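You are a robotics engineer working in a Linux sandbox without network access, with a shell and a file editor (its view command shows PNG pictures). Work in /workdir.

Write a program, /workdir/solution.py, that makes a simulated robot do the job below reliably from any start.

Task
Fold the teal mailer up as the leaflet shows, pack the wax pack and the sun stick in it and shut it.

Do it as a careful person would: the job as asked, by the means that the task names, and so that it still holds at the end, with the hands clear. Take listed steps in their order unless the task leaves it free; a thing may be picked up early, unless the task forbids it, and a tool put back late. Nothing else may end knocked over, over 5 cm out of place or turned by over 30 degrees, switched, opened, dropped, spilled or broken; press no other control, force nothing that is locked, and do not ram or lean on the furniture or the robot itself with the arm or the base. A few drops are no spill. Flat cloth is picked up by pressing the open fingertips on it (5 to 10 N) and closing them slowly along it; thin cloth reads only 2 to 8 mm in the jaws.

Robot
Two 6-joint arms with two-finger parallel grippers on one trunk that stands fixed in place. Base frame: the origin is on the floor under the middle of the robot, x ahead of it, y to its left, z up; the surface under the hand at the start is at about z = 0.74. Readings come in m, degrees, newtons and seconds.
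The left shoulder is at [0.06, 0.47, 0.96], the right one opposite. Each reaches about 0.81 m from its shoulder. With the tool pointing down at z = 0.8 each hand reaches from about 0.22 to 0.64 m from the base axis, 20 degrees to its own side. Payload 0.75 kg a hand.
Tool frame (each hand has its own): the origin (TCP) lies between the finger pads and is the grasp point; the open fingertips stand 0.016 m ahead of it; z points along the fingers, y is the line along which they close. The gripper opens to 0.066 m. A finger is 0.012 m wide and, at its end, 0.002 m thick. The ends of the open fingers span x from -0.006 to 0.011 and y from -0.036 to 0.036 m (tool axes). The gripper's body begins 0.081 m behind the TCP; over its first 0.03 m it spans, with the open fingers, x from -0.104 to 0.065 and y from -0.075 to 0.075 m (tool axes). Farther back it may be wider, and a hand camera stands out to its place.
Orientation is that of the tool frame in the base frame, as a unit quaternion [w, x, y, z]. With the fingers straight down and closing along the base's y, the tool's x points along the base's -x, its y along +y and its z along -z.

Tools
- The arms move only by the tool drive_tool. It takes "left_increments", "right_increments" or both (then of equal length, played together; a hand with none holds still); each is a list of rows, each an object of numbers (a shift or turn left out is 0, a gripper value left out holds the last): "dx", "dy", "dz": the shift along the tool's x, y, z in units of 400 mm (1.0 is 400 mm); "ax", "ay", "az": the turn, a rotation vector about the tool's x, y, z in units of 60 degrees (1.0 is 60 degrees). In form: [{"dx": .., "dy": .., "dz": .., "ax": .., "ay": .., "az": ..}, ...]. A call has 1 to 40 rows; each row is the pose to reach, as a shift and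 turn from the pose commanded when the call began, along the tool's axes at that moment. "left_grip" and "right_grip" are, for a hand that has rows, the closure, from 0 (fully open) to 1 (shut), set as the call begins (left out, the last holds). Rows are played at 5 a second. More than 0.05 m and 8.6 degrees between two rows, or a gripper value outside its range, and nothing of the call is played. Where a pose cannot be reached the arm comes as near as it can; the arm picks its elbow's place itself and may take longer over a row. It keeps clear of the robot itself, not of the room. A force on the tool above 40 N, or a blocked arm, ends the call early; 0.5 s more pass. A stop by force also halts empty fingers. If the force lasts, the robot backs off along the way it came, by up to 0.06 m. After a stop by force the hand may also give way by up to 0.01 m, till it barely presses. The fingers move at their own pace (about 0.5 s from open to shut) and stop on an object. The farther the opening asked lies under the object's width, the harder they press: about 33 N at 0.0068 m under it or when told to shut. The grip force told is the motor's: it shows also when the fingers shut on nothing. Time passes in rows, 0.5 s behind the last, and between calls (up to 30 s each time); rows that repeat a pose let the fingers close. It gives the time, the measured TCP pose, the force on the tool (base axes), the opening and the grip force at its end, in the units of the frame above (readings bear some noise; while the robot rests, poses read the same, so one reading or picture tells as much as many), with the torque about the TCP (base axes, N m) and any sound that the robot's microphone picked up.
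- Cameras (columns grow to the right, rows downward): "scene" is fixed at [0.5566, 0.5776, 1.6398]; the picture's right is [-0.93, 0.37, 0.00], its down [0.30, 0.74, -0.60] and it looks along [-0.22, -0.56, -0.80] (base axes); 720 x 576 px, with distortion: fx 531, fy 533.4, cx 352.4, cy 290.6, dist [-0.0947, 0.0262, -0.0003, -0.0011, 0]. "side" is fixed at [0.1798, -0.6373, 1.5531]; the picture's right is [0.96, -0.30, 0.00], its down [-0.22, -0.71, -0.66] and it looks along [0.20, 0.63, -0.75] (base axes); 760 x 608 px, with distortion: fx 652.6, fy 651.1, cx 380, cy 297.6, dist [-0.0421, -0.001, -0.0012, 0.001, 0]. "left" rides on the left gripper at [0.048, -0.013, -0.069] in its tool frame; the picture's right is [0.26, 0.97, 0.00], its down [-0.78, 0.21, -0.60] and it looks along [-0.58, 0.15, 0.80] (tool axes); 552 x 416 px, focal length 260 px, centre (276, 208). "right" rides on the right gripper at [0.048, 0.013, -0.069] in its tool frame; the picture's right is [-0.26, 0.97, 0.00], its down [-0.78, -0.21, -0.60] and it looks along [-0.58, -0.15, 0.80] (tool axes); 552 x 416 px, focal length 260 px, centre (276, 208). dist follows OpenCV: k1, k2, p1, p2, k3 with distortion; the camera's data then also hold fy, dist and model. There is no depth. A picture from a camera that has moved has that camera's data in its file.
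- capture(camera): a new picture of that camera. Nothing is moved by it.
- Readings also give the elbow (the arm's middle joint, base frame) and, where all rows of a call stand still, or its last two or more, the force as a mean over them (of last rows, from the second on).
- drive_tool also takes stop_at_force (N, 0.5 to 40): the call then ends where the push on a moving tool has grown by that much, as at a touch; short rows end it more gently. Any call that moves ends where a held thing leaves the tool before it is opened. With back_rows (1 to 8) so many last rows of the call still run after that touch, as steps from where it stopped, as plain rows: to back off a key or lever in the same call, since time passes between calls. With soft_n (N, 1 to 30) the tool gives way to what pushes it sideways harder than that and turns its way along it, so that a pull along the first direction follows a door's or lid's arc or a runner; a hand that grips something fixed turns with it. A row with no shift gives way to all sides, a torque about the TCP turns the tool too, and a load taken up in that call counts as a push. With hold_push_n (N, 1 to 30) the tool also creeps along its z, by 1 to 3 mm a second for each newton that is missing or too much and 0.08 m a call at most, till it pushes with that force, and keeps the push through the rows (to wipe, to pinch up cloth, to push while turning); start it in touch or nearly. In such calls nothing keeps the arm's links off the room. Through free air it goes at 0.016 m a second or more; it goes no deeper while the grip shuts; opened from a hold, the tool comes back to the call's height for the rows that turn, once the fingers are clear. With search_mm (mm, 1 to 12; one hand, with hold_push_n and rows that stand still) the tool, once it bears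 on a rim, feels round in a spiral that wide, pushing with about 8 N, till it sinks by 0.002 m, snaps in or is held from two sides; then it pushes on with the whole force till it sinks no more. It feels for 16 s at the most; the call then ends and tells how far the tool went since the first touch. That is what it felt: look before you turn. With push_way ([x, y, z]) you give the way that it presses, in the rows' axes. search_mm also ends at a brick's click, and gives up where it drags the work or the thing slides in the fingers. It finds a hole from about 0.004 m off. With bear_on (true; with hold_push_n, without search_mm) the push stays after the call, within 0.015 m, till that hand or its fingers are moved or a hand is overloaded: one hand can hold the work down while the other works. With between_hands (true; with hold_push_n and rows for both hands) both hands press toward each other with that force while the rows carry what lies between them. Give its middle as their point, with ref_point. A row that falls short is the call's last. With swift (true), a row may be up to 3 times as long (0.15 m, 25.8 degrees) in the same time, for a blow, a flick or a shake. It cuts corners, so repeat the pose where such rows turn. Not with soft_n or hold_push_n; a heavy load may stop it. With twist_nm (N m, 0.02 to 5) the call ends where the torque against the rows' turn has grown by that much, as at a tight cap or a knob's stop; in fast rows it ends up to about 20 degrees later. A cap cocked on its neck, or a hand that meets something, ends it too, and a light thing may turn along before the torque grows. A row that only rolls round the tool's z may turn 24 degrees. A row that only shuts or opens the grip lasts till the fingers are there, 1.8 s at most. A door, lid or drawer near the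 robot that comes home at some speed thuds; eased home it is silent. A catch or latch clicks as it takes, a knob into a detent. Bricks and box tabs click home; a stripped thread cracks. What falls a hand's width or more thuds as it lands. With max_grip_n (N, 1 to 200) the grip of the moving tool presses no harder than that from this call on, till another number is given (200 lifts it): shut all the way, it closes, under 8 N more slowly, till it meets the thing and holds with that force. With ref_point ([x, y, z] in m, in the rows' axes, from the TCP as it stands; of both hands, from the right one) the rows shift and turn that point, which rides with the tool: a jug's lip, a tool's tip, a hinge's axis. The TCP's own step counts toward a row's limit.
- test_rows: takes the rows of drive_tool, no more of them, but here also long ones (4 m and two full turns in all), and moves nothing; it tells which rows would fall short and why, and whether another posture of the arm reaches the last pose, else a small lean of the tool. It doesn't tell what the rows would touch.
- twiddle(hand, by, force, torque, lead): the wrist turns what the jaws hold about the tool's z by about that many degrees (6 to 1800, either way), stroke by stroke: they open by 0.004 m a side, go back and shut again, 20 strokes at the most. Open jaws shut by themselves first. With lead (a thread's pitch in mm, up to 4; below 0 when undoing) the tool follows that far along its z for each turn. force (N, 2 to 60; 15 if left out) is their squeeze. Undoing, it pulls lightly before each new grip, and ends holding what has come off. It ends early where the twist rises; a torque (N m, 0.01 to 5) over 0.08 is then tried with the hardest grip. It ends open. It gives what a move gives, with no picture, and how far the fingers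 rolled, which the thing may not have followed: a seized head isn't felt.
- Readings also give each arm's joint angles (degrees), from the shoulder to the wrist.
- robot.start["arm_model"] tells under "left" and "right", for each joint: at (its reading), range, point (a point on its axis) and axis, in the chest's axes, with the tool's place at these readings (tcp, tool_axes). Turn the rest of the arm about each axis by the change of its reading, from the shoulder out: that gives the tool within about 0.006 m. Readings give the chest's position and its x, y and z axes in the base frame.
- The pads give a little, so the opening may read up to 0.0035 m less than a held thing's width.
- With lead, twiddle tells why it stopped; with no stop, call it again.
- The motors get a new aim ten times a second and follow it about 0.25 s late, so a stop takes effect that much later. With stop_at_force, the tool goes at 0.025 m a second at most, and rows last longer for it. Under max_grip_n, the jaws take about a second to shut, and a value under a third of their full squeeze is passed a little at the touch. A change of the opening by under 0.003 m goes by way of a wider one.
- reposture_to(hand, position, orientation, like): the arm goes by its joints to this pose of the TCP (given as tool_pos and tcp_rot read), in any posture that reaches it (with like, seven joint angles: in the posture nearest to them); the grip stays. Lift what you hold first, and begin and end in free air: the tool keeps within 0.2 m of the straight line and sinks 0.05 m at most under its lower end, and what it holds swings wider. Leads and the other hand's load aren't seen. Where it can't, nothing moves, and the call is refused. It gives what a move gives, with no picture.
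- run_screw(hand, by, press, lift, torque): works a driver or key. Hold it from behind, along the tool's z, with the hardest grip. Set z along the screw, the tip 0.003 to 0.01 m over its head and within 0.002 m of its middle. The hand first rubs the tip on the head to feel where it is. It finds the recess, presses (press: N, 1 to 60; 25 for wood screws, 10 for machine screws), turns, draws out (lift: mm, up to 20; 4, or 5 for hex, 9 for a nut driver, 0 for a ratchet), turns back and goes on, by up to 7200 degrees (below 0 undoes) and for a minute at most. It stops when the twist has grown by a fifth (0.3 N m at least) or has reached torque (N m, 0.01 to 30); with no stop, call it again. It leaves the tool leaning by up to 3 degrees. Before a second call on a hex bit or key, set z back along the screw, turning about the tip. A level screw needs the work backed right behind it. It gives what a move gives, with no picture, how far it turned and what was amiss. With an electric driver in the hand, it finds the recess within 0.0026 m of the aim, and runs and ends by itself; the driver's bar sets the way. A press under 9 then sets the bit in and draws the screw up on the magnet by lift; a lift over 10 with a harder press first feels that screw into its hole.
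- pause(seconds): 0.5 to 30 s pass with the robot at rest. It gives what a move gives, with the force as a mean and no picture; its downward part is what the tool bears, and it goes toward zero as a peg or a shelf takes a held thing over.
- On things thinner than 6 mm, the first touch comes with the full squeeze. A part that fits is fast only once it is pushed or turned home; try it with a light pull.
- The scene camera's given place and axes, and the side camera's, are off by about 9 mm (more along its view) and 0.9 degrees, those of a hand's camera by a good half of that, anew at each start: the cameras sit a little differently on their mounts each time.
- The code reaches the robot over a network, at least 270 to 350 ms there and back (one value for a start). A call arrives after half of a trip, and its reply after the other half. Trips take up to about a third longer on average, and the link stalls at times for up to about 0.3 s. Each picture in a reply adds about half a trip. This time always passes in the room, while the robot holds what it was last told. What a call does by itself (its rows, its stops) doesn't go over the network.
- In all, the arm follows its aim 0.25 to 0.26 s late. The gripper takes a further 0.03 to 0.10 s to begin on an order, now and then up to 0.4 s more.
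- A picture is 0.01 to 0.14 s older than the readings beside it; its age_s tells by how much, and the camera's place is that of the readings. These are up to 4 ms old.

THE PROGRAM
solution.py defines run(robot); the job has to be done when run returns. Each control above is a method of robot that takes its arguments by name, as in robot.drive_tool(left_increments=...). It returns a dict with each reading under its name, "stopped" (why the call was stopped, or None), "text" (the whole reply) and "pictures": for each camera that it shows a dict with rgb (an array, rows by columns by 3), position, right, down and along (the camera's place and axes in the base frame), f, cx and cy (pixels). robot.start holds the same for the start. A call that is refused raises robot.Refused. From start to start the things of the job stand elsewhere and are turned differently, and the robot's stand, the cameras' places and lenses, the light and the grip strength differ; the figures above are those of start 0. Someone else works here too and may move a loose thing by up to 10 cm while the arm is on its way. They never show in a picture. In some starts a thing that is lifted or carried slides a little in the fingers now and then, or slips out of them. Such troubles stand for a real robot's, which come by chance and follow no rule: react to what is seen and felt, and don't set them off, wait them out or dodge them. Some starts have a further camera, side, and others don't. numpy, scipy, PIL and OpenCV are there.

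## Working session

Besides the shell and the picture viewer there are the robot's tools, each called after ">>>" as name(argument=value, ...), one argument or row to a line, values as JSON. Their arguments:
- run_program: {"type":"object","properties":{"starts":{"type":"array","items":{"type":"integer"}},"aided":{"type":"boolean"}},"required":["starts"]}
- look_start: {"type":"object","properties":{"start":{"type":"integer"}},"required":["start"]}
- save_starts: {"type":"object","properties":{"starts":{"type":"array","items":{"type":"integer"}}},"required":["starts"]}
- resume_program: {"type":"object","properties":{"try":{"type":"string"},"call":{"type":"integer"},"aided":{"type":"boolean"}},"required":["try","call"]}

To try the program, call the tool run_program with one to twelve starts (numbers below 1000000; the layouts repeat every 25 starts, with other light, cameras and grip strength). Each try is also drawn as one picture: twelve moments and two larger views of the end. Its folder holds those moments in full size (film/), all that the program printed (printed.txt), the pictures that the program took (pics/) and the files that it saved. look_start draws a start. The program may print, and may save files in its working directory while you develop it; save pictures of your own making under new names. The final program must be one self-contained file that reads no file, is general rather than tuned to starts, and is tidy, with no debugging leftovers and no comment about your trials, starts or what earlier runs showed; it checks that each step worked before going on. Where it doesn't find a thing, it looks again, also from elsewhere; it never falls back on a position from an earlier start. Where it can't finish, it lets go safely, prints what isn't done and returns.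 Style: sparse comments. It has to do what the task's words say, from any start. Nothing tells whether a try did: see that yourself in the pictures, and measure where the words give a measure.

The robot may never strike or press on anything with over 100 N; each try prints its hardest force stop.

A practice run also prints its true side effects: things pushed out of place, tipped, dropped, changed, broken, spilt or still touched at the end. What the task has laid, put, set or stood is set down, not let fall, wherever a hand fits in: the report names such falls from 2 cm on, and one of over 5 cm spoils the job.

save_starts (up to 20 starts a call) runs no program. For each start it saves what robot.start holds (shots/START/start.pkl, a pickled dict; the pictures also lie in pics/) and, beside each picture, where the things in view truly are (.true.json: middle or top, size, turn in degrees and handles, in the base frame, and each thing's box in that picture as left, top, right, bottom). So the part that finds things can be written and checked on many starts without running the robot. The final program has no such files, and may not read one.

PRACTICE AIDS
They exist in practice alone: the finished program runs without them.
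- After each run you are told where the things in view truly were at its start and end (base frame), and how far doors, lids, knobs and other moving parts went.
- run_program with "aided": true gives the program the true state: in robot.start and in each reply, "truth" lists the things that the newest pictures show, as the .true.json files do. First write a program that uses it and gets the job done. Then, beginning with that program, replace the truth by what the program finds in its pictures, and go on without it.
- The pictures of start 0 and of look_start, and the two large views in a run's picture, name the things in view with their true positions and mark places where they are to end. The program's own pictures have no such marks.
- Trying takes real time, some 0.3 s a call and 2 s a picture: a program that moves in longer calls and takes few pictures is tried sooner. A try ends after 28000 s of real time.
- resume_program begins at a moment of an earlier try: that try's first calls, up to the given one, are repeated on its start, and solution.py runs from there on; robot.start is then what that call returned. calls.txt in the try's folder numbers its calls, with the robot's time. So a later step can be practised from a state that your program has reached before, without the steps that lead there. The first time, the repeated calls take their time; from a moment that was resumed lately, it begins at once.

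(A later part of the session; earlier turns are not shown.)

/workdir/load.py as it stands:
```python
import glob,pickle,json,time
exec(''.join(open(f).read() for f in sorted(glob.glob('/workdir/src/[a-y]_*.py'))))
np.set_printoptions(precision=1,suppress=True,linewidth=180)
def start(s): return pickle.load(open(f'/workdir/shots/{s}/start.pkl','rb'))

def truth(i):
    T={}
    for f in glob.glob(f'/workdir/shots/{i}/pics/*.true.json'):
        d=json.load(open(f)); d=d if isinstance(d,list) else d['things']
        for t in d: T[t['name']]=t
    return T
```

```bash
cd /workdir; cat src/f_job.py src/h_sides.py
```

```text
BASE = on_table(0, 0, 0)
HAND_CORNERS = np.array([(-110, 22, -90), (-110, -22, -90), (68, 0, -68), (5, 77, -72), (5, -77, -72)]) * MM


def pointing(heading, tilt, roll=0.0):
    """Tool axes: fingers `tilt` degrees off straight down toward `heading`; at roll 0 the jaws are level."""
    return (turn(UP * np.radians(heading)) @ turn([0, -np.radians(tilt), 0])
            @ np.diag([-1.0, 1, -1]) @ turn(UP * np.radians(roll)))


def leaning(forward, inward):
    """Angles of a tool that points down, leans by so much and closes along x."""
    R = aim([np.tan(np.radians(forward)), -np.tan(np.radians(inward)), -1], [1, 0, 0])
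    heading, tilt = np.degrees(np.arctan2(R[1, 2], R[0, 2])), np.degrees(np.arccos(-R[2, 2]))
    return heading, tilt, np.degrees(turn_of(pointing(heading, tilt).T @ R)[2])


class Hand:
    """One arm, addressed in millimetres of the mailer's frame and as if it were the left one."""

    def __init__(self, job, name):
        self.job, self.rig, self.arm = job, job.rig, job.rig.arms[name]
        self.name, self.side = name, SIDES[name]

    @property
    def other(self):
        return self.job.hands[OTHER[self.name]]

    def own(self, panel):
        return f'{self.name} {panel}'

    def at(self, point, angles, finger=0.0, push=NO_PUSH, frame=None, inward=0.0, back=0.0):
        """Pose and push with the fingertip at `point`; `finger` is that tip's distance from the jaws' middle.

        `inward` and `back` lean the tool further, about the fingertip.
        """
        frame, mirror = self.job.frame if frame is None else frame, np.array([1, self.side, 1])
        R = turn(np.radians([self.side * inward, back, 0])) @ pointing(self.side * angles[0], angles[1], self.side * angles[2])
        tip = TIP + [0, self.side * finger * MM, 0]
        return frame @ pose(mirror * point * MM - R @ tip, R), frame[:3, :3] @ (mirror * push)

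    def tip(self):
        return place(inv(self.job.frame) @ self.arm.now, TIP) / MM * [1, self.side, 1]

    def reaches(self, T):
        try:
            self.arm.solve(T, self.arm.aimed)
        except Trouble:
            return False
        return True

    def closure(self, width):
        return {} if width is None else {self.name + '_grip': float(np.clip(1 - width * MM / FULL_WIDTH, 0, 1))}

    def go(self, *way, jaws=None, within=None, **options):
        self.rig.move(**{self.name: list(way)}, **self.closure(jaws), **options)
        if within:
            self.rig.settle(self.name, within=within)

    def grip(self, width, rows=3, **options):
        self.rig.drive({self.name: [self.arm.command] * rows}, **self.closure(width), **options)

    def bear(self, force):
        self.go((self.arm.goal, -force * UP))

    def lift(self, height):
        T = self.arm.goal
        self.go((shifted(T, 2 * MM * UP), NO_PUSH), (shifted(T, height * MM * UP), NO_PUSH), speed=60)

    def aside(self, angles=None, jaws=None):
        """To a place beside the mailer where the wrist is free to swing, and there to these angles."""
        frame = on_table(np.clip(self.job.frame[0, 3], 0.37, 0.42), self.job.frame[1, 3], 0)
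        T, _ = self.at((-20, 240, 130), angles or (0, 0, 0), frame=frame)
        way = [(shifted(self.arm.goal, place(T, TIP) - place(self.arm.goal, TIP)), NO_PUSH)]
        if not self.reaches(way[0][0]):
            way = [(T, NO_PUSH)]
        elif angles:
            way.append((T, NO_PUSH))
        self.go(*way, speed=160, spin=50, swing=True)
        if jaws is not None and abs(jaws * MM - self.arm.width) > 2 * MM:
            self.grip(jaws, rows=1)


class Job:
    def __init__(self, robot):
        self.rig = Rig(robot)
        self.hands = {name: Hand(self, name) for name in HANDS}
        self.left, self.right = self.hands.values()
        self.items = items()
        self.mailer = Mailer(on_table(0.38, 0, 0))
        self.leaflet = np.zeros((0, 2))
        self.pictures = []

    @property
    def frame(self):
        return self.mailer.frame

    @property
    def folds(self):
        return self.mailer.folds

    def together(self, way, **options):
        self.rig.move(*map(way, self.hands.values()), **options)

    def let_set(self, seconds):
        """A crease that is held for a while springs back less."""
        self.rig.robot.pause(seconds=seconds)

    def observe(self, worked=None):
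        """Measures the mailer anew; `worked` names the panels just moved and the angles expected of them."""
        self.pictures = [self.rig.look(name) for name in (*self.rig.fixed, *HANDS)]
        self.mailer.fit(self.pictures, worked or {})

    def room(self, low, high):
        """How far ahead (mm) the leaflet begins between these distances to the left."""
        x, y = self.leaflet.T / MM
        return x[(y > low) & (y < high)].min(initial=800)

    def is_cramped(self, T):
        """Whether a hand at this pose comes near the robot's stand or the leaflet."""
        for x, y, z in place(T, HAND_CORNERS) / MM:
            if (x < 195 and z < 850) or x > self.room(y - 40, y + 40) + 0.3 * (z - TABLE / MM) - 25:
                return True
        return False

    def withdraw(self):
        """Lets go of whatever the hands are at and takes them aside."""
        for hand in sorted(self.hands.values(), key=lambda hand: -hand.tip()[2]):
            try:
                if hand.tip()[1] < 225:
                    hand.bear(0)
                    hand.grip(max(hand.arm.width / MM + 4, 25), max_grip_n=200)
                    T = hand.arm.goal
                    back = shifted(T, -0.07 * T[:3, 2])
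                    hand.go((back, NO_PUSH), (shifted(back, max(0.0, 0.09 - hand.tip()[2] * MM) * UP), NO_PUSH), speed=60)
                hand.aside()
            except Trouble as trouble:
                print(f'withdrawing: {trouble}')
        self.rig.carrying = False
        self.mailer.held.discard('front')

    def attempt(self, what, step, done, tries=5):
        for _ in range(tries):
            if done():
                return True
            try:
                step()
            except Trouble as trouble:
                print(f'{what}: {trouble}')
                self.withdraw()
                self.observe(dict(self.folds))
                for item in self.items:
                    item.find(self.pictures)
        return done()


SURVEY = (((-40, 80, 190), (0, 5, 0)), ((-70, 60, 110), (0, 25, 30)), ((-20, 110, 90), (-90, 15, 0)),
          ((0, 170, 60), (-100, 40, 0)), ((-20, 150, 70), (-100, 45, -80)), ((20, 100, 80), (-125, 30, -70)),
          ((-60, 120, 70), (-80, 15, -100)))


def stand_back(hand):
    return hand.at((270, 430, 230), (0, 0, 0), frame=BASE)


def note_view(rig, picture, coarse):
    """Adds a picture of the flat blank to the calibration."""
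    blank = on_table(*rig.blanks[-1])
    if coarse:
        blank = find_blank([picture], rig.blanks[-1][2])[0]
    seen, weight, count = view_of_blank(picture, blank)
    if count >= 50:
        rig.views.append((picture, len(rig.blanks) - 1, seen, weight))


def survey(job):
    """Learns the errors of arms and cameras from views of the flat blank, and where the leaflet stands."""
    rig = job.rig
    rig.move(*map(stand_back, job.hands.values()), speed=200, spin=40, swing=True, left_grip=0.0, right_grip=0.0)
    pictures = [rig.look(name) for name in rig.fixed]
    blank, match = find_blank(pictures[:1])
    if match < 0.4:
        blank, match = find_blank(pictures + [rig.look(name) for name in HANDS])
    if match < 0.4:
        raise Trouble('the flat mailer is not to be seen')
    rig.views, rig.blanks = [], [np.r_[blank[:2, 3], yaw_of(blank)]]
    for picture in pictures:
        note_view(rig, picture, True)
    above = on_table(np.clip(blank[0, 3], 0.36, 0.39), np.clip(blank[1, 3], -0.05, 0.05), 0)
    for hand in job.hands.values():
        for i, (point, angles) in enumerate(SURVEY):
            hand.go(hand.at(point, angles, frame=above), speed=200, spin=40, hold=1, swing=True)
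            picture = rig.look(hand.name)
            mount = camera_on_hand(picture, hand.arm.mount, hand.arm.width)
            if mount is not None:
                hand.arm.mount_errors.append(mount)
            note_view(rig, picture, i == 0)
            misfits = rig.calibrate()
        hand.go(stand_back(hand), speed=200, spin=40, swing=True)
    blank = on_table(*rig.blanks[0])
    again = rig.look('scene')
    seen, _, count = view_of_blank(again, blank)
    moved = np.linalg.norm((again.pose @ inv(seen) - blank)[:2, 3]) > 6 * MM
    if count < 50 or moved or len(rig.views) < 10 or np.median(misfits) > 5:
        raise Trouble('the views of the flat mailer do not agree')
    job.mailer = Mailer(blank)
    job.leaflet = find_leaflet([rig.posed(view[0]) for view in rig.views])
    job.observe()
    for item in job.items:
        seek(job, item)


CLAMPING = (-90, 42, 180)
ROLLING = (0, 22, 180)
UPRIGHTING = (-90, 55, 180)
LEANING_IN = (-90, 48, 90)
SIDE_PANELS = ('outer', 'top', 'inner')
BOX_PLACE = on_table(0.398, 0, 0)


def on_inner_wall(outer, top, inner, r):
    """Point (y, z) on the outside of the inner wall, `r` from its hinge, and the way in which it folds."""
    def toward(angle):
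        return np.array([cos(angle), sin(angle)])
    normal = toward(outer + top + inner + 90)
    hinge = np.array([83.2, 1.3]) + 63.2 * toward(outer) + 6.8 * toward(outer + top)
    return hinge + r * toward(outer + top + inner) - 1.3 * normal, normal


def is_astray(job):
    shift, angle = gap(job.frame, BOX_PLACE)
    return shift > 28 * MM or angle > 9


def clamp_front(job, hand):
    """Pinches the front wall, which stands it upright and holds the mailer, and draws a strayed mailer back."""
    x = -49 - 55 * cos(job.folds['front'])
    hand.go(hand.at((x - 10, 110, 110), CLAMPING))
    hand.go(hand.at((x, 40, 80), CLAMPING), hand.at((x, 26, 49), CLAMPING), speed=60, within=1.2)
    hand.grip(0)
    hand.bear(10)
    if hand.arm.width < 0.4 * MM:
        raise Trouble('the front wall is not between the fingers')
    job.mailer.frame = job.frame @ nudge([0.9 * (x + 49) * MM, 0, 0, 0, 0, 0])
    job.mailer.hold({'front': 90})
    if is_astray(job):
        hand.bear(0)
        job.mailer.frame = BOX_PLACE
        hand.go(hand.at((-49, 26, 49), CLAMPING), speed=50, spin=15)
        hand.bear(10)
    job.observe()


def unclamp_front(job, hand):
    job.mailer.held.discard('front')
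    hand.bear(0)
    hand.grip(30)
    hand.go(hand.at((-52, 45, 85), CLAMPING), hand.at((-60, 150, 110), CLAMPING))
    hand.aside()


def bring_back(job):
    if is_astray(job):
        hand = job.left if job.frame[1, 3] > 0 else job.right
        hand.aside(CLAMPING, jaws=33)
        job.observe()
        clamp_front(job, hand)
        unclamp_front(job, hand)
        job.observe()


def lid_gape(job):
    return 180 - job.folds['back'] - job.folds['lid']


def lid_x(job, z):
    """Where the standing lid is at this height."""
    return 49 + 63 * cos(job.folds['back']) - (z - 64) / np.tan(np.radians(lid_gape(job)))


def stand_back_wall(job, hand):
    """Takes the lid by its foot and sets the wall upright, the lid leaning back out of the side flaps' way."""
    def spot(x, y, z):
        return hand.at((x, y, z), UPRIGHTING, back=7)
    way = (150, 190), (95, 150), (58, 80)
    hand.aside(CLAMPING, jaws=60)
    hand.go(*[spot(lid_x(job, min(z + 20, 160)), y, z) for y, z in way], spin=45)
    hand.go(spot(51, 58, 80), speed=30, jaws=12, within=1.2)
    hand.grip(0, rows=18)
    hand.grip(40)
    hand.go(*[spot(51 + (z - 80) * sin(7), y, z) for y, z in way[1::-1]])


def free_edge_height(job, hand):
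    return on_inner_wall(*[job.folds[hand.own(panel)] for panel in SIDE_PANELS], 60)[0][1]


def lift_side(job, hand):
    """Bends up the inner wall, slides a finger under it and lifts the whole side flap."""
    x, angles = -28, (-88, 52, -90)

    def spot(y, z, push=(0, 0)):
        return hand.at((x, y, z), angles, FINGER, (0, *push))
    for _ in range(3):
        prise_up(hand, x, 150, 63.7, 36)
        job.observe({hand.own('top'): 4, hand.own('inner'): 6})
        if free_edge_height(job, hand) > 5:
            break
    else:
        raise Trouble('the side flap stayed flat')
    hand.go(spot(230, 16), spot(226, 4), spin=45, within=1.2)
    hand.go(spot(219, 2.5), spot(198, 2.5), speed=50)
    stages = (3, 10, 12), (20, 12, 12), (40, 14, 14), (60, 16, 16), (85, 18, 18)
    hand.go(*[spot(*point, normal) for point, normal in (on_inner_wall(*folds, 44) for folds in stages)], speed=50)
    hand.go(spot(115, 105), spot(165, 95), spot(215, 90))


def roll_side(job, hand):
    """Rolls the lifted flap over the ears with the back of the inner finger."""
    def spot(y, z, push=(0, 0)):
        return hand.at((-2, y, z), ROLLING, 18, (0, *push))

    def pressing(outer, top, inner, r, force=2):
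        point, normal = on_inner_wall(outer, top, inner, r)
        return spot(*point, force * normal)
    folds = [job.folds[hand.own(panel)] for panel in SIDE_PANELS]
    y, z = max(on_inner_wall(*folds, r)[0][0] for r in (0, 62)), on_inner_wall(*folds, 15)[0][1]
    hand.go(hand.at((-22, y + 85, z + 30), ROLLING), spot(y + 35, z), jaws=36)
    hand.go(pressing(65, 15, 15, 18), pressing(90, 25, 15, 16), pressing(90, 52, 15, 14), pressing(90, 78, 15, 13),
            pressing(90, 95, 18, 13, force=4), speed=25)
    job.let_set(5)
    hand.go(pressing(90, 90, 35, 24), spot(55, 34, (0, -2)), speed=30)


def roll_again(job, hand):
    """For a flap that has sprung back curled: one finger sets it upright, the other then turns its inner wall down."""
    def outer_finger(y, z, lean=24, width=54):
        return hand.at((-8, y, z), (0, 14, 180), -width / 2, inward=-lean)
    outer = job.folds[hand.own('outer')]
    y = 93 + 63 * cos(outer)
    hand.go(outer_finger(190, 100, 10), outer_finger(y, 90), outer_finger(y, min(63 * sin(outer), 50) - 1), jaws=54, within=1.2)
    hand.go(outer_finger(84, 50), speed=30, hold=2)
    hand.go(outer_finger(84, 48, 8, 38), jaws=38)
    hand.go(outer_finger(85, 34, 0, 32), jaws=32, speed=30)


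def latch_side(job, hand):
    """Pinches the doubled wall at its foot and rocks it: up over the floor go the tabs, then down into their slots."""
    angles, clicks = (0, 17, 180), job.rig.clicks

    def rocked(angle, z, push=0):
        return hand.at((6, 80, z), angles, push=-push * UP, inward=angle)
    hand.go(hand.at((6, 51, 10), angles, 18), speed=25, jaws=36)
    hand.go(hand.at((6, 59, 12), angles, 14), speed=15, jaws=28, max_grip_n=13)
    hand.go(rocked(-5, 17), speed=8, jaws=0, hold=3)
    for angle in (9, 11, 11):
        hand.go(rocked(3, 12, 6), rocked(angle, 11, 10), speed=15, hold=2)
        if job.rig.clicks > clicks:
            break
        hand.go(rocked(-5, 15), speed=15)
    hand.go(rocked(0, 12), jaws=40, max_grip_n=200, hold=1)
    hand.go(rocked(0, 40), hand.at((6, 80, 100), ROLLING), hand.at((-30, 190, 120), ROLLING), speed=80)


def press_on_side(hand, y):
    hand.go(hand.at((-15, 130, 100), LEANING_IN), hand.at((-15, y, 76), LEANING_IN), within=1.2)
    hand.go(hand.at((-15, y, 67), LEANING_IN), hand.at((-15, y, 67), LEANING_IN, push=-12 * UP), speed=30, hold=2)


def side_is_up(job, hand):
    return hand.own('inner') in job.mailer.held


def fold_side(job, hand):
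    outer, top, inner = map(hand.own, SIDE_PANELS)
    hand.aside(EDGEWISE, jaws=OPEN)
    hand.other.aside(CLAMPING, jaws=33)
    job.observe()
    clamp_front(job, hand.other)
    if job.folds['back'] < 85 or lid_x(job, 125) < 48:
        stand_back_wall(job, hand)
        hand.aside(EDGEWISE, jaws=OPEN)
        job.observe({'back': 88, 'lid': -3})
    if job.folds[outer] < 25:
        lift_side(job, hand)
        job.observe({outer: 44, top: 9, inner: 9})
    if job.folds[outer] < 25:
        raise Trouble('the side flap stayed down')
    hand.aside(ROLLING)
    (roll_again if job.folds[top] + job.folds[inner] > 60 else roll_side)(job, hand)
    latch_side(job, hand)
    hand.aside(LEANING_IN, jaws=0)
    job.observe({outer: 90, top: 84, inner: 96})
    if job.folds[outer] > 78:
        press_on_side(hand, 73)
        hand.lift(40)
        job.mailer.hold({outer: 90, top: 88, inner: 92, hand.own('front ear'): 90, hand.own('back ear'): 90})
    hand.aside()
    unclamp_front(job, hand.other)
```

```bash
cd /workdir; cat src/i_items.py src/j_lid.py src/z_run.py; cat dev.py; cat build.py lg.py
```

```text
PACKING = (0, 14, 180)
PARKED = (440, 440)
PARKED_HEADING = 50


def seek(job, item):
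    """Finds the item in the latest pictures, else by looking over the table with the hands."""
    if item.find(job.pictures):
        return
    for point in ((330, 300, 230), (430, 380, 230), (330, 200, 230)):
        for hand in job.hands.values():
            hand.aside((0, 0, 0))
            hand.go(hand.at(point, (0, 0, 0), frame=BASE), speed=160)
        job.observe()
        if item.find(job.pictures):
            return
    raise Trouble(f'the {item.name} is not to be seen')


def grasp_of(hand, item, tilts):
    """The item's frame, turned end for end if that suits the wrist, and the tool's angles in it."""
    easy = hand.arm.solve(hand.at((*PARKED, 60), (PARKED_HEADING, 14, 180), frame=BASE)[0], hand.arm.aimed)
    found = []
    for rank, tilt in enumerate(tilts):
        for frame in (item.frame, item.frame @ nudge([0, 0, 0, 0, 0, np.pi])):
            angles = (0, tilt, 180)
            try:
                low, high = (hand.at((2, 0, z), angles, frame=frame)[0] for z in (8, 110))
                q = np.degrees([hand.arm.solve(T, easy) for T in (low, high)])
            except Trouble:
                continue
            awkward = (q[:, 4].min() < 18 or np.abs(q[:, 5]).max() > 165) + 2 * hand.job.is_cramped(low)
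            found.append((1000 * awkward + 60 * rank + abs(q[0, 5] - np.degrees(easy[5])), frame, angles))
    if not found:
        raise Trouble(f'the {item.name} is out of reach')
    return min(found, key=lambda grasp: grasp[0])[1:]


def level_way(start, end):
    """A straight way along which the tool keeps its lean."""
    angle = turn_of(end[0][:3, :3] @ start[0][:3, :3].T)
    return [(pose(start[0][:3, 3] + t * (end[0] - start[0])[:3, 3], turn(t * angle) @ start[0][:3, :3]), NO_PUSH)
            for t in np.linspace(0, 1, 6)]


def pick(job, hand, item, tilts, jaws=OPEN):
    """Grips the item across its width, looking again on the way down; returns its frame and the tool's angles."""
    hand.aside(PACKING, jaws=jaws)
    frame, angles = grasp_of(hand, item, tilts)
    heights = [110, 45]
    for _ in range(6):
        hand.go(hand.at((2, 0, heights[0]), angles, frame=frame), speed=130, spin=50, swing=heights[0] > 100)
        if not item.find([job.rig.look(hand.name)]):
            raise Trouble(f'the {item.name} is no longer there')
        aimed, (frame, angles) = frame, grasp_of(hand, item, tilts)
        shift, angle = gap(aimed, frame)
        if shift > 12 * MM or angle > 15:
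            heights = [110, 45]
        elif not (heights := heights[1:]):
            break
    else:
        raise Trouble(f'the {item.name} does not stay in place')
    hand.go(hand.at((2, 0, 30), angles, frame=frame), hand.at((2, 0, 8), angles, frame=frame), speed=60, within=1.5)
    hand.grip(0, rows=7, max_grip_n=20)
    if abs(hand.arm.width - item.size[1]) > 5 * MM:
        hand.grip(jaws, max_grip_n=200)
        hand.lift(100)
        raise Trouble(f'the {item.name} is not between the fingers')
    job.rig.carrying = True
    return frame, angles


def release(job, hand, width):
    job.rig.carrying = False
    hand.grip(width, max_grip_n=200)


def nearest_hand(job, item):
    return job.left if item.frame[1, 3] > 0 else job.right


def is_parked(item):
    x, y = item.frame[:2, 3] / MM
    return abs(y) > 405 and 300 < x < 520


def park(job, item):
    """Puts the item where neither the card nor the hands pass."""
    seek(job, item)
    hand = nearest_hand(job, item)
    frame, angles = pick(job, hand, item, (14, 0, 28))
    over, down = [hand.at((*PARKED, z), (PARKED_HEADING, *angles[1:]), frame=BASE) for z in (20, 7.5)]
    hand.go(*level_way(hand.at((2, 0, 20), angles, frame=frame), over), down, speed=80, hold=1)
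    release(job, hand, OPEN)
    hand.lift(100)
    hand.aside()
    job.observe()
    seek(job, item)


def corners_in_mailer(job, item):
    return place(inv(job.frame) @ item.frame, item.corners)[:, :2] / MM


def is_packed(job, item):
    return np.all(np.abs(corners_in_mailer(job, item)) < (52, 57))


def pack(job, item):
    job.observe()
    bring_back(job)
    seek(job, item)
    inside = np.all(np.abs(corners_in_mailer(job, item).mean(0)) < (49, 80))
    hand = nearest_hand(job, item)
    hand.other.aside(PACKING)
    frame, angles = pick(job, hand, item, (14,), item.size[1] / MM + 14 if inside else OPEN)
    y = hand.side * item.slot

    def held(z):
        return hand.at((6, y, z), PACKING, inward=5 * np.sign(y))
    if inside:
        hand.go(hand.at((2, 0, 22), angles, frame=frame), held(22), speed=40, within=1.2)
    else:
        hand.go(*level_way(hand.at((2, 0, 20), angles, frame=frame), hand.at((0, 170, 22), PACKING)))
        hand.go(hand.at((0, 150, 92), PACKING), held(92), held(22), speed=80, within=1.2)
    hand.go(held(10.5), speed=30, hold=1)
    release(job, hand, item.size[1] / MM + 4)
    hand.go(held(100))
    if not item.find([job.rig.look(hand.name)]):
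        raise Trouble(f'the {item.name} is not in the mailer')
    hand.go(hand.at((-10, 150, 120), PACKING))
    hand.aside()


SIDELONG = (-90, 67, 180)
ASTRIDE = 34


def grip_lid(job, hand):
    x, angles = lid_x(job, 151), (-90, 52, 180)
    hand.go(hand.at((x, 170, 190), angles), jaws=60)
    hand.go(hand.at((x, 70, 170), angles), hand.at((x, 10, 151), angles), speed=80, within=2)
    hand.grip(0)
    hand.bear(15)


def on_wing(job, hand, angle, width):
    point = lid_x(job, 106) - 40 * sin(angle) + 3.6 * cos(angle) - 1.2, 72 + 40 * cos(angle) + 3.5 * sin(angle), 106
    return hand.at(point, SIDELONG, width / 2, (-cos(angle), -sin(angle), 0))


def fold_wing(job, hand):
    """Sweeps the wing round with one finger and pinches it flat on the lid, which then stays held."""
    x, width = lid_x(job, 106), 56
    hand.go(hand.at((x + 22, 170, 150), SIDELONG, width / 2), spin=45, jaws=width)
    hand.go(hand.at((x + 18, 112, 106), SIDELONG, width / 2), within=2)
    hand.go(*[on_wing(job, hand, angle, width) for angle in (0, 25, 50, 75, 100, 125, 150, 165)], speed=40)
    hand.go(hand.at((x - 1.5, 32, 106), SIDELONG), speed=45, hold=4, jaws=0)
    if hand.arm.width < 4 * MM:
        raise Trouble(f'the {hand.name} wing is not between the fingers')
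    job.mailer.hold({hand.own('wing'): 95})
    hand.bear(15)


def release_wing(job, hand):
    hand.bear(0)
    hand.go(on_wing(job, hand, 130, 60), speed=60, jaws=60)
    hand.go(on_wing(job, hand, 95, 60), on_wing(job, hand, 60, 60), hand.at((lid_x(job, 106) - 5, 170, 150), SIDELONG))
    hand.aside()


def fold_tuck(job, hand):
    x = lid_x(job, 158.5)

    def turned(fold, y=49, z=191):
        T, push = hand.at((x, y, z), (-90, 76, 180))
        return about(place(job.frame, np.array([x, 0, 158.5]) * MM), -job.frame[:3, 1] * np.radians(fold)) @ T, push
    hand.bear(0)
    hand.go(hand.at((x, 60, 185), (-90, 60, 180)), turned(0), jaws=26, within=2)
    hand.grip(0)
    hand.go(*map(turned, (20, 40, 60, 80, 100, 118)), spin=40)
    job.let_set(3)
    hand.go(*map(turned, (100, 85, 70)), spin=40)
    hand.grip(30, rows=2)
    hand.go(turned(70, 140, 215))


def square_wing(job, hand):
    """Eases an overfolded wing back to a right angle between the nearly shut jaws."""
    angles, x = (0, 58, 180), lid_x(job, 116)
    hand.aside(PACKING, jaws=33)
    hand.go(hand.at((x - 85, 170, 150), angles), hand.at((x - 85, 65, 140), angles), hand.at((x - 62, 65, 116), angles), spin=45)
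    hand.go(hand.at((x - 36, 65, 114), angles), speed=50)
    hand.go(hand.at((x - 36, 71, 114), angles), within=1.2)
    hand.grip(5, rows=2)
    hand.grip(20, rows=1)
    hand.go(hand.at((x - 70, 71, 122), angles), hand.at((x - 85, 170, 150), angles))
    hand.aside(PACKING)


def flaps_are_in(job):
    return job.folds['left wing'] > 75 and job.folds['right wing'] > 75 and job.folds['tuck'] > 45


def fold_flaps(job):
    left, right = job.left, job.right
    job.observe()
    bring_back(job)
    for hand in (left, right):
        hand.aside(SIDELONG)
    job.observe()
    tuck_is_flat = job.folds['tuck'] <= 45
    if tuck_is_flat:
        grip_lid(job, right)
    fold_wing(job, left)
    if tuck_is_flat:
        fold_tuck(job, right)
    fold_wing(job, right)
    job.let_set(8)
    for hand in (right, left):
        release_wing(job, hand)
    job.observe({'tuck': 66})
    for hand in (left, right):
        square_wing(job, hand)
    job.observe()


def on_lid(job, hand, gape, inset, forward, off=2.5, push=1.0):
    """The rear finger on the lid, `inset` from its ridge, with the lid `gape` degrees open."""
    normal = np.array([sin(gape), cos(gape)])
    x, z = [np.interp(gape, (80, 90), (49, lid_x(job, 64))), 64] + (94.5 - inset) * np.array([-cos(gape), sin(gape)]) + off * normal
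    angles = leaning(forward, np.interp(gape, (30, 90), (15, 32)))
    return hand.at((x, 20, z), angles, ASTRIDE / 2, (-push * normal[0], 0, -push * normal[1]))


def astride(job, hand, gape, fold):
    """One finger on the lid and the other on the tuck, bending it in by `fold` degrees."""
    forward = np.interp(gape, (25, 50, 90), (28, 8, -8))
    inset = (2.5 + ASTRIDE * sin(gape - fold + forward) - 2.5 * cos(fold)) / -sin(fold)
    return on_lid(job, hand, gape, inset, forward)


def shut_lid(job):
    hand, holder = job.left, job.right
    holder.aside(LEANING_IN, jaws=0)
    hand.aside(leaning(0, 45), jaws=ASTRIDE)
    job.observe()
    press_on_side(holder, 81)
    gape = lid_gape(job)
    if gape > 25:
        hand.go(hand.at((20, 170, 225), leaning(0, 45)), on_lid(job, hand, gape, -38, -8, 7), spin=45, within=2)
        hand.go(on_lid(job, hand, gape, -16, -8, 7), on_lid(job, hand, gape, 8, -8, 5), speed=30)
        stages = (78, 110), (66, 118), (54, 124), (42, 124), (34, 122), (27, 114)
        hand.go(*[astride(job, hand, *stage) for stage in stages if stage[0] < gape],
                on_lid(job, hand, 22, 26, 10), speed=30)
    else:
        hand.go(hand.at((-20, 100, 140), leaning(0, 15)), on_lid(job, hand, gape + 10, 22, -4))
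    hand.go(on_lid(job, hand, 16, 22, -4), on_lid(job, hand, 7, 22, -8), on_lid(job, hand, -1, 22, -8, push=6), speed=20)
    job.let_set(25)
    for each in (hand, holder):
        each.lift(60)
        each.aside()
    job.observe({'lid': 180 - job.folds['back'], 'tuck': 90, 'left wing': 90, 'right wing': 90})


def stages(job):
    """What is to be done, in the leaflet's order: name, step, and the test that it is done."""
    yield 'finding the mailer', partial(survey, job), lambda: all(item.frame is not None for item in job.items)
    for item in job.items:
        yield f'making room for the {item.name}', partial(park, job, item), partial(is_parked, item)
    yield 'raising the back wall', partial(raise_wall, job, 1), lambda: job.folds['back'] > 55
    yield 'raising the front wall', partial(raise_wall, job, -1), lambda: job.folds['front'] > 55
    for hand in (job.left, job.right):
        yield f'folding the {hand.name} ears', partial(fold_ears, job, hand), lambda hand=hand: not unfolded_ears(job, hand)
    for hand in (job.right, job.left):
        yield f'folding the {hand.name} side', partial(fold_side, job, hand), partial(side_is_up, job, hand)
    for item in job.items:
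        yield f'packing the {item.name}', partial(pack, job, item), partial(is_packed, job, item)
    yield 'folding the wings and the tuck', partial(fold_flaps, job), partial(flaps_are_in, job)
    yield 'shutting the lid', partial(shut_lid, job), lambda: lid_gape(job) < 4


def work(job):
    plan = list(stages(job))
    for index, stage in enumerate(plan):
        if not job.attempt(*stage):
            print('Not done:', '; '.join(name for name, *_ in plan[index:]))
            return
    print('The mailer is folded, packed and shut.')


def run(robot):
    work(Job(robot))
# ---- development only ----
import pickle, base64, zlib, sys, time
np.set_printoptions(precision=1, suppress=True, linewidth=170)
NAMES = {'front wall': ('F', 'front'), 'back wall': ('B', 'back'), 'lid': ('Lid', 'lid'), 'tuck flap': ('Tk', 'tuck')}
for _h in HANDS:
    for _n, _k, _p in (('front ear', 'fe', 'front ear'), ('back ear', 'be', 'back ear'), ('outer wall', 'o', 'outer'), ('wall top', 't', 'top'), ('inner wall', 'i', 'inner'), ('lid wing', 'w', 'wing')):
        NAMES[_h + ' ' + _n] = (_h[0] + _k, _h + ' ' + _p)
SHORT = {p: k for k, p in NAMES.values()}
USE_TRUTH = False; WATCH = []; STOP = None; LOG = []; LAST = {}; OUT = open('full.txt', 'w')
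_print = print
def note(*a): _print(*a, file=OUT, flush=True)
def say(*a): _print(*a); note(*a)
def where(depth=2):
    f = sys._getframe(depth)
    while f.f_code.co_name in ('call', 'drive', 'move', 'go', '_go', 'spy_go', 'grip', 'settle', 'bear', 'lift', 'together', 'spy_observe'): f = f.f_back
    return f'{f.f_code.co_name}:{f.f_lineno}'
class Spy:
    def __init__(s, robot, calls=0):
        s.robot = robot; s.start = robot.start; s.Refused = robot.Refused; s.calls = calls; s.truth = {}; s.shots = 0; s.clock = 0
    def __getattr__(s, name):
        def call(**kw):
            r = getattr(s.robot, name)(**kw); s.calls += 1; s.clock = r.get('clock', s.clock)
            if name == 'capture':
                s.shots += 1
                for t in r.get('truth') or []: s.truth[t['name']] = t
            else:
                s.truth = {}
                if r['stopped']: (note if 'left the tool' in r['stopped'] else say)(f'   [{s.calls}] STOP', where(), r['stopped'][:150])
                for h in HANDS:
                    if kw.get(h + '_grip', 0) > 0.99 and where().split(':')[0] in ('fold_wing', 'latch_side', 'stand_back_wall', 'fold_tuck', 'grip_lid'): note(f"   w{r[h + '_grip_width'] * 1000:.1f}")
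                if r.get('heard'): note(f'   [{s.calls}] HEARD', where(), r['heard'])
            return r
        return call
def true_mailer(T):
    m = T.get('teal mailer')
    return (on_table(m['centre'][0], m['centre'][1], m['yaw'] + 90) if m else None), {NAMES[n[12:]][1]: t['now'] for n, t in T.items() if 'now' in t}
def xyz(F): return f'{F[0, 3] * 1000:.0f} {F[1, 3] * 1000:.0f} {yaw_of(F):.0f}'
def light(p): return {k: v for k, v in p.__dict__.items() if k != 'rgb'}
_observe = Job.observe
def spy_observe(job, worked=None):
    before = (job.frame.copy(), dict(job.folds)); t0 = time.time(); _observe(job, worked); spy = job.rig.robot
    F, K = true_mailer(spy.truth); tag = where()
    LOG.append(dict(kind='observe', tag=tag, call=spy.calls, shot=spy.shots, before=before, worked=worked, pictures=[light(p) for p in job.pictures], truth=dict(spy.truth), after=(job.frame.copy(), dict(job.folds))))
    pickle.dump(LOG, open('obs.pkl', 'wb'))
    err = ''
    if F is not None:
        e = inv(F) @ job.frame; err = f' || err {e[0, 3] * 1000:.1f} {e[1, 3] * 1000:.1f} {yaw_of(e):.1f} ' + ' '.join(f'{SHORT[k]}{job.folds[k] - v:+.0f}' for k, v in K.items() if abs(job.folds[k] - v) > 5)
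    if USE_TRUTH:
        job.folds.update(K); err = err if USE_TRUTH > 1 else ''
        if F is not None: job.mailer.frame = F
    K = {**job.folds, **K}; shown = {k: v for k, v in K.items() if abs(v - LAST.get(k, 0)) > 3}; LAST.update(shown)
    note(f'[{spy.calls}] {tag}', ' '.join(f'{SHORT[k]}={v:.0f}' for k, v in shown.items()), '|', xyz(job.frame if F is None else F), err)
Job.observe = spy_observe
_find = Item.find
def spy_find(item, pictures):
    ok = _find(item, pictures); spy = JOB[0].rig.robot; t = spy.truth.get(item.name)
    LOG.append(dict(kind='item', name=item.name, call=spy.calls, shot=spy.shots, pictures=[light(p) for p in pictures], truth=dict(spy.truth), frame=JOB[0].frame.copy()))
    err = ''
    if t and ok:
        T = on_table(*t['centre'][:2], t['yaw']); e = inv(T) @ item.frame; err = f"|| err {e[0, 3] * 1000:.1f} {e[1, 3] * 1000:.1f} {wrap(2 * yaw_of(e)) / 2:.1f} z={t['centre'][2]} tilt={t['tilt']} box: {xyz(inv(JOB[0].frame) @ T)}"
    note(f'   [{spy.calls}] {item.name} {item.match:.2f}', xyz(item.frame) if ok else 'NOT FOUND', err)
    return ok
Item.find = spy_find
_go = Hand.go
SPLIT = 99; CAMS = None
def spy_go(hand, *way, **options):
    tag = where()
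    if tag.split(':')[0] not in WATCH: return _go(hand, *way, **options)
    for i in range(0, len(way), SPLIT):
        _go(hand, *way[i:i + SPLIT], **(options if i + SPLIT >= len(way) else {k: v for k, v in options.items() if k not in ('hold', 'within')}))
        job = hand.job; s = [1, hand.side, 1]; spy = job.rig.robot
        line = f'     [{spy.calls}] {tag} {hand.name[0]} tip {hand.tip()}{fingers(hand)} miss {job.rig.miss(hand.name) @ job.frame[:3, :3] * s / MM} f {np.round(hand.arm.force @ job.frame[:3, :3] * s)} w {hand.arm.width / MM:.1f}'
        for c in CAMS or (hand.name, 'scene'): job.rig.look(c)
        F, K = true_mailer(spy.truth); shown = {k: v for k, v in K.items() if abs(v - LAST.get(k, 0)) > 3}; LAST.update(shown)
        note(line, ' '.join(f'{SHORT[k]}={v:.0f}' for k, v in shown.items()), '|', '' if F is None else xyz(F) + '/' + str(spy.truth['teal mailer']['tilt']))
Hand.go = spy_go
JOB = []; FINGERS = False
def fingers(hand):
    if not FINGERS: return ''
    P = place(inv(hand.job.frame) @ hand.arm.now, TIP + np.outer([1, -1], [0, hand.arm.width / 2, 0])) / MM * [1, hand.side, 1]
    return f' low {P[P[:, 2].argmin()]}'
def checkpoint(job, index):
    rig = job.rig
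    st = dict(calls=rig.robot.calls, index=index, rig={k: v for k, v in rig.__dict__.items() if k not in ('robot', 'arms', 'views')}, arms={h: a.__dict__ for h, a in rig.arms.items()},
              mailer=job.mailer.__dict__, items=[i.frame for i in job.items], job={k: v for k, v in job.__dict__.items() if k not in ('rig', 'hands', 'left', 'right', 'items', 'mailer', 'pictures')})
    pickle.dump(st, open(f'ck_{index}.pkl', 'wb'))
def restore(robot):
    st = pickle.loads(zlib.decompress(base64.b64decode(STATE)))
    rig = Rig.__new__(Rig); rig.__dict__.update(st['rig']); rig.robot = Spy(robot, st['calls']); rig.arms = {}; rig.views = []
    for h, d in st['arms'].items(): rig.arms[h] = Arm.__new__(Arm); rig.arms[h].__dict__.update(d)
    real = globals()['Rig']; globals()['Rig'] = lambda robot: rig; job = Job(robot); globals()['Rig'] = real
    job.mailer.__dict__.update(st['mailer']); job.mailer.held = set(job.mailer.held); job.__dict__.update(st['job'])
    for i, f in zip(job.items, st['items']): i.frame = f
    return job, st['index']
class Done(Exception): pass
_attempt = Job.attempt
COUNT = [0, 0]
def spy_attempt(job, what, *a, **k):
    index = COUNT[0]; COUNT[0] += 1
    if index < COUNT[1]: return True
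    checkpoint(job, index); note(f'== {index} {what} (call {job.rig.robot.calls}, {job.rig.robot.clock:.0f} s)')
    if STOP is not None and index >= STOP: raise Done
    return _attempt(job, what, *a, **k)
Job.attempt = spy_attempt
def print(*a): say(f'[{JOB[0].rig.robot.calls}]', *a)
def run(robot):
    job, COUNT[1] = restore(robot) if 'STATE' in globals() else (Job(Spy(robot)), 0)
    JOB.append(job)
    try: work(job)
    except Done: pass
    say('calls', job.rig.robot.calls, 'clock', job.rig.robot.clock, ' '.join(f'{SHORT[k]}={v:.0f}' for k, v in {**job.folds, **LAST}.items()))
def ck_before(*names):
    for name in names:
        def wrapped(job, *a, f=globals()[name], name=name, **k):
            tag = name + ''.join(x.name[0] for x in a if hasattr(x, 'name')) + ''.join(str(x) for x in a if isinstance(x, int))
            checkpoint(job, tag); note(f'   ck {tag} {job.rig.robot.calls}'); return f(job, *a, **k)
        globals()[name] = wrapped
def resume(robot):
    job, _ = restore(robot); JOB.append(job); return job
def once(): _attempt.__defaults__ = (1,)
#!/usr/bin/env python3
"""build.py final | build.py 'python settings' [run_prefix index] -> solution.py"""
import sys,glob,base64,zlib,pickle
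src=''.join(open(f).read() for f in sorted(glob.glob('/workdir/src/[a-z]_*.py')))
if sys.argv[1]!='final':
    src+=open('/workdir/dev.py').read()
    if len(sys.argv)>2:
        d=glob.glob(f'/workdir/runs/{sys.argv[2]}*/ck_{sys.argv[3]}.pkl')[0]; b=open(d,'rb').read()
        src+='STATE = %r\n'%base64.b64encode(zlib.compress(b)).decode(); print(d.split('/')[-2],'call',pickle.loads(b)['calls'])
    src+=(open(sys.argv[1]).read() if sys.argv[1].endswith('.py') else sys.argv[1])+'\n'
compile(src,'s','exec'); open('/workdir/solution.py','w').write(src)
#!/usr/bin/env python3
"""lg.py run from to: compact log"""
import sys,glob,re
for run in sys.argv[1].split(','):
    d=sorted(glob.glob(f'/workdir/runs/{run}'))or sorted(glob.glob(f'/workdir/runs/{run}*')); d=d[-1]; a,b=(int(sys.argv[2]),int(sys.argv[3])) if len(sys.argv)>3 else (0,99)
    on=a==0; out=[]; last=None
    for l in open(d+'/full.txt'):
        l=re.sub(r' +',' ',l.strip())
        if l.startswith('== '):
            i=int(l.split()[1]); on=a<=i<=b
            if on: out.append('='+l.split()[1]+'['+re.search(r'call (\d+)',l)[1]+']')
            continue
        if not on or l.startswith('ck ') or l.startswith('calls'): continue
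        if re.match(r'\[\d+\] (sun|wax)',l) and '-i' not in sys.argv: continue
        l=re.sub(r'\(the readings.*|; the commanded.*','',l); l=re.sub(r':\d{3,4}','',l)
        if 'a move was stopped' in l: continue
        l=re.sub(r'^\[\d+\] (raise_wall|fold_ears|fold_side|fold_flaps|lift_wall|pack|shut_lid|seek|lift_side) ', '· ', l); l=re.sub(r'^\[\d+\] HEARD latch_side', '', l); l=re.sub(r'^\[\d+\] (clamp_front|stroke)', lambda m: m[1][:5], l)
        l=l.replace('the force on the tool passed its limit at','').replace('stopped in ','')
        m=re.match(r'(.*?) ?\| ([-\d]+) ([-\d]+) ([-\d]+)(?:/(\d+))? ?(?:\|\| err (\S+) (\S+) (\S+) ?(.*))?$',l)
        if m:
            p=tuple(map(int,m.groups()[1:4])); l=m[1]
            if last is None or max(abs(x-y) for x,y in zip(p,last))>2: l+=' @%d,%d,%d'%p; last=p
            if m[5] and int(m[5])>2: l+=' tilt'+m[5]
            if m[6] and (max(abs(float(m[6])),abs(float(m[7])))>5.5 or abs(float(m[8]))>1.8): l+=f' E{m[6]},{m[7]},{m[8]}'
            if m[9]:
                big=[x for x in m[9].split() if int(re.search(r'\d+$',x)[0])>(14 if re.match(r'[lr][fb]e',x) else 7)]
                if big: l+=' !'+','.join(big)
        out.append(('\n ' if ' tip ' in l else '')+l)
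    print(d.split('/')[-1],re.sub(r'(· +)+','· ',' '.join(out)))
```

```bash
cd /workdir; ls runs | tail -14; ./lg.py 066_start101 0 12; echo; ./lg.py 066_start108 3 8; echo; ./lg.py 066_start104 5 8
```

```text
064_start17
065_start17
066_start101
066_start102
066_start104
066_start105
066_start107
066_start108
066_start110
066_start111
066_start113
066_start114
066_start115
066_start116
066_start101 =0[0] [38] survey @370,-109,107 =1[38] [54] park =2[54] [73] park =3[73] strok @403,-70,59 strok @360,-15,9 strok @365,-4,2 · lbe=5 · lbe=26 · B=23 · B=20 Tk=-5 lbe=37 · Tk=-1 · B=85 lbe=-6 rbe=-20 =4[193] strok @392,-2,-5 strok @413,3,-1 · lfe=14 · F=23 · F=85 lfe=-2 @418,2,-2 =5[273] · B=72 lfe=3 lbe=103 ri=6 !F-19 · lfe=26 ri=0 @427,-4,-8 !lfe+60 =6[307] strok Tk=-4 @425,1,-5 !lfe+59 · !lfe+59 · Tk=0 rbe=101 !F-20,lfe+59 · F=73 B=67 rfe=96 !lfe+59 =7[355] · !lfe+74 clamp F=88 B=71 rt=-5 @412,3,-4 !lfe+74 w1.7 · B=88 !lfe+74 · rt=-0 !lfe+74 · @412,6,-4 !lfe+74 · ri=4 !lfe+74 [421] folding the right side: the side flap stayed flat [433] attempt F=84 !lfe+76 · !lfe+76 clamp F=90 @407,6,-4 !lfe+75 · !lfe+75 · ro=43 rt=3 !lfe+75 [481] STOP latch_side row 2 (right hand): the held thing left the tool [482] STOP latch_side row 1 (right hand): the held thing left the tool w9.3  click · ro=90 rt=80 ri=99 rfe=90 !lfe+75 =8[503] · rt=92 ri=88 rbe=89 !lfe+75 clamp !lfe+75 · lt=6 !lfe+75 · lt=22 !lfe+74 [542] folding the left side: the side flap stayed down [554] attempt !lfe+74 · !lfe+74 clamp lt=18 @403,7,-2 !lfe+73 · lt=23 li=3 !li+8,lt-9,lfe+73 · !lfe+73 [592] folding the left side: the side flap stayed down [604] attempt !lfe+73 · F=87 !lfe+72 clamp lt=19 @399,8,-1 !lfe+72 · lt=24 !li+8,lt-9,lfe+72 · !lfe+72 [644] folding the left side: the side flap stayed down [656] attempt !lfe+71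 [656] Not done: folding the left side; packing the sun stick; packing the wax pack; folding the wings and the tuck; shutting the lid

066_start108 =3[77] strok @410,-68,48 strok @409,-47,32 strok @389,-36,21 strok @363,-7,2 · [150] STOP prise_up row 9 (left hand):  40 N  [162] attempt @359,-6,1 · lbe=4 · lbe=9 · B=22 Tk=5 lbe=12 · B=84 Tk=1 lbe=-12 rbe=-13 @356,-5,2 =4[222] strok @377,-4,10 strok @380,-6,11 strok @373,-5,8 strok @387,-5,13 strok @412,-4,4 · lfe=6 · F=22 lfe=12 · F=88 lfe=-4 rfe=-8 =5[333] · B=68 lbe=103 @415,-4,3 · F=74 lfe=94 =6[364] · rbe=103 · rfe=96 =7[396] · clamp F=90 B=71 rt=-4 @397,-6,2 w2.0 · B=88 · ri=5 · rt=0 · ro=43 ri=8 w9.0  click · ro=90 rt=80 ri=99 rfe=90 =8[487] · rt=94 ri=86 rbe=89 @399,-11,3 clamp · lt=4 · lo=43 li=4 w9.1  click · lo=90 lt=80 li=99 lfe=89 lbe=109

066_start104 =5[237] · @411,-5,1 · B=68 lbe=100 !rbe+15 · F=72 lfe=97 =6[270] · li=3 rbe=103 · rfe=96 =7[301] · clamp F=90 @394,-6,1 w2.3 · B=89 · ro=43 rt=4 ri=3 w9.0  click · ro=90 rt=80 ri=99 rfe=90 =8[407] · rt=95 ri=84 rbe=89 @395,-9,1 !ri+8 clamp @392,-9,1 !ri+8 · li=14 @395,-12,-1 !lt+9 [459] folding the left side: the side flap stayed down [471] attempt @393,-6,1 · clamp lt=6 · lt=3 · lo=39 !li-9,lt+9 w9.3  click · lo=90 lt=80 li=99 lfe=90 lbe=107
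```

```bash
cd /workdir; sed -n '/== 5/,/== 7/p' runs/066_start101/full.txt; ls runs/066_start101 runs/066_start101/pics | head -60; cat mm.py; cat vis.py
```

```text
== 5 folding the left ears (call 273, 615 s)
[280] fold_ears:1272  | 418 2 -2  || err -2.2 0.8 0.2 
[293] fold_ears:1279 B=72 lfe=3 lbe=103 ri=6 | 418 2 -2  || err -2.8 1.4 -0.0 F-19 rbe+5 rt-6
[307] fold_ears:1284 lfe=26 ri=0 | 427 -4 -8  || err -1.8 0.9 0.3 ri+7 lfe+60
== 6 folding the right ears (call 307, 703 s)
[319] stroke:1128 Tk=-4 | 425 1 -5  || err -2.7 0.7 0.1 ri+6 lfe+59
[326] fold_ears:1272  | 425 1 -5  || err -3.0 0.4 0.1 ri+5 lfe+59
[341] fold_ears:1279 Tk=0 rbe=101 | 425 2 -4  || err -2.7 0.3 -0.4 F-20 lfe+59 rbe-9
[355] fold_ears:1284 F=73 B=67 rfe=96 | 425 2 -4  || err -3.0 -0.1 -0.4 rt-5 lfe+59 rfe-9
== 7 folding the right side (call 355, 816 s)
runs/066_start101:
calls.txt
ck_0.pkl
ck_1.pkl
ck_2.pkl
ck_3.pkl
ck_4.pkl
ck_5.pkl
ck_6.pkl
ck_7.pkl
ck_8.pkl
ck_lift_sidel.pkl
ck_lift_sider.pkl
ck_roll_sider.pkl
film
film.png
full.txt
obs.pkl
pics
printed.txt
solution.py

runs/066_start101/pics:
000_left.json
000_left.png
000_right.json
000_right.png
000_scene.json
000_scene.png
000_side.json
000_side.png
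002_scene.json
002_scene.png
003_side.json
003_side.png
005_left.json
005_left.png
008_left.json
008_left.png
010_left.json
010_left.png
013_left.json
013_left.png
015_left.json
015_left.png
018_left.json
018_left.png
020_left.json
020_left.png
024_right.json
024_right.png
027_right.json
027_right.png
029_right.json
029_right.png
032_right.json
032_right.png
035_right.json
035_right.png
037_right.json
#!/usr/bin/env python3
"""mm.py run n [cols] [width] [pattern] [skip]: last n pictures; fixed-camera ones are cropped round the mailer."""
import sys,glob,json,cv2,numpy as np
run=sorted(glob.glob(f'/workdir/runs/{sys.argv[1]}*'))[-1]; a=sys.argv[2:]+[None]*5
n=int(a[0]); cols=int(a[1] or 4); W=int(a[2] or 400); pat=a[3] or ''; skip=int(a[4] or 0)
fs=[f for f in sorted(glob.glob(run+'/pics/*.png'),key=lambda f:int(f.split('/')[-1].split('_')[0])) if any(p in f.split('/')[-1] for p in pat.split(','))]; fs=fs[len(fs)-n-skip:len(fs)-skip] if len(fs)>=n+skip else fs
T=[]
for f in fs:
    im=cv2.imread(f); name=f.split('/')[-1][:-4]
    if 'scene' in name or 'side' in name:
        d=json.load(open(f[:-4]+'.json')); p=np.array([0.39,0,0.8])-d['position']; z=p@d['along']
        c=np.array([p@d['right'],p@d['down']])/z*d['f']+[d['cx'],d['cy']]; w=0.56/z*d['f']
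        M=np.array([[W/w,0,W/2-c[0]*W/w],[0,W/w,W*3/8-c[1]*W/w]]); im=cv2.warpAffine(im,M,(W,W*3//4),flags=cv2.INTER_CUBIC)
    else: im=cv2.resize(im,(W,W*3//4),interpolation=cv2.INTER_AREA)
    im=np.uint8(255*(im/255.)**0.7); cv2.putText(im,name,(2,12),0,0.45,(0,255,255),1); T.append(im)
while len(T)%cols: T.append(T[0]*0)
cv2.imwrite('/workdir/tmp/m.png',np.vstack([np.hstack(T[i:i+cols]) for i in range(0,len(T),cols)]))
exec(open('/workdir/load.py').read())
import re,sys
exec(re.search(r"NAMES = \{'front wall.*?SHORT = .*?\n",open('/workdir/dev.py').read(),re.S).group(0))
def true_mailer(T):
    m = T.get('teal mailer')
    return (on_table(m['centre'][0], m['centre'][1], m['yaw'] + 90) if m else None), {NAMES[n[12:]][1]: t['now'] for n, t in T.items() if 'now' in t}
def records(run,kind='observe'):
    d=sorted(glob.glob(f'/workdir/runs/{run}*'))[-1]; L=pickle.load(open(d+'/obs.pkl','rb'))
    fs=sorted(glob.glob(d+'/pics/*.png'),key=lambda f:int(f.split('/')[-1].split('_')[0])); meta=[json.load(open(f[:-4]+'.json')) for f in fs]
    off=len(fs)-max(r['shot'] for r in L)
    for r in L:
        if r['kind']!=kind: continue
        def pics(r=r):
            P=[]
            for q in r['pictures']:
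                c=[i for i,(f,m) in enumerate(zip(fs,meta)) if f.endswith(q['camera']+'.png') and np.abs(np.array(m['position'])-q['told'][:3,3]).max()<2e-4 and i<r['shot']+first]
                p=Picture.__new__(Picture); p.__dict__.update(q); p.rgb=cv2.GaussianBlur(cv2.imread(fs[c[-1]])[...,::-1].astype(np.float32),(0,0),0.7); P.append(p)
            return P
        first=sum(f.split('/')[-1].startswith('000_') for f in fs)
        r['pics']=pics; yield r
def draw(p,frame,folds,W=400):
    im=np.uint8(255*(np.clip(p.rgb[...,::-1],0,255)/255)**0.75).copy(); ok,P,uv,n=seen_rim(p,p.pose,panel_poses(frame,folds))
    if p.camera in HANDS: M=np.array([[W/552,0,0],[0,W/552,0]])
    else:
        c=p.project(frame[:3,3]+[0.02,0,0.04]); k=W/(0.5*p.focal[0]/np.linalg.norm(p.pose[:3,3]-frame[:3,3])); M=np.array([[k,0,W/2-k*c[0]],[0,k,W*3/8-k*c[1]]])
    im=cv2.warpAffine(im,M,(W,W*3//4),flags=cv2.INTER_CUBIC)
    for u in uv@M[:,:2].T+M[:,2]: cv2.circle(im,tuple(np.int32(np.round(u))),1,(0,0,255),-1)
    return im
if __name__=='__main__':
    for run in sys.argv[1].split(','):
        t0=time.time(); n=0; E=[]; off=None; SL=[]
        for r in records(run):
            if len(sys.argv)>2 and str(r['call']) not in sys.argv[2].split(','): continue
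            F,K=true_mailer(r['truth']); m=Mailer(r['before'][0]); m.folds=dict(r['before'][1]); P=r['pics']()
            m.fit(P,r['worked'] or {}); n+=1; SL.append(m.quality)
            if len(sys.argv)>2: E.append(np.hstack([draw(p,m.frame,m.folds) for p in P]))
            if F is None: continue
            if off is None: off=(m.frame[:3,3]-F[:3,3])*(len(sys.argv)<3)
            e=inv(shifted(F,off))@m.frame; bad=' '.join(f'{SHORT[k]}{m.folds[k]:.0f}({v:.0f})' for k,v in K.items() if abs(m.folds[k]-v)>6)
            if bad or np.hypot(*e[:2,3])>2.2*MM or abs(yaw_of(e))>1.2 or E: print(r['call'],f'{m.quality:.2f}',r['tag'].split(':')[0],f'{e[0,3]*1e3:.1f} {e[1,3]*1e3:.1f} {yaw_of(e):.1f}',bad)
        print(run,n,'fits',round((time.time()-t0)/n,1),'s each; quality',np.sort(np.round(SL,2)).tolist())
        if E: cv2.imwrite('/workdir/tmp/m.png',np.vstack(E))
```

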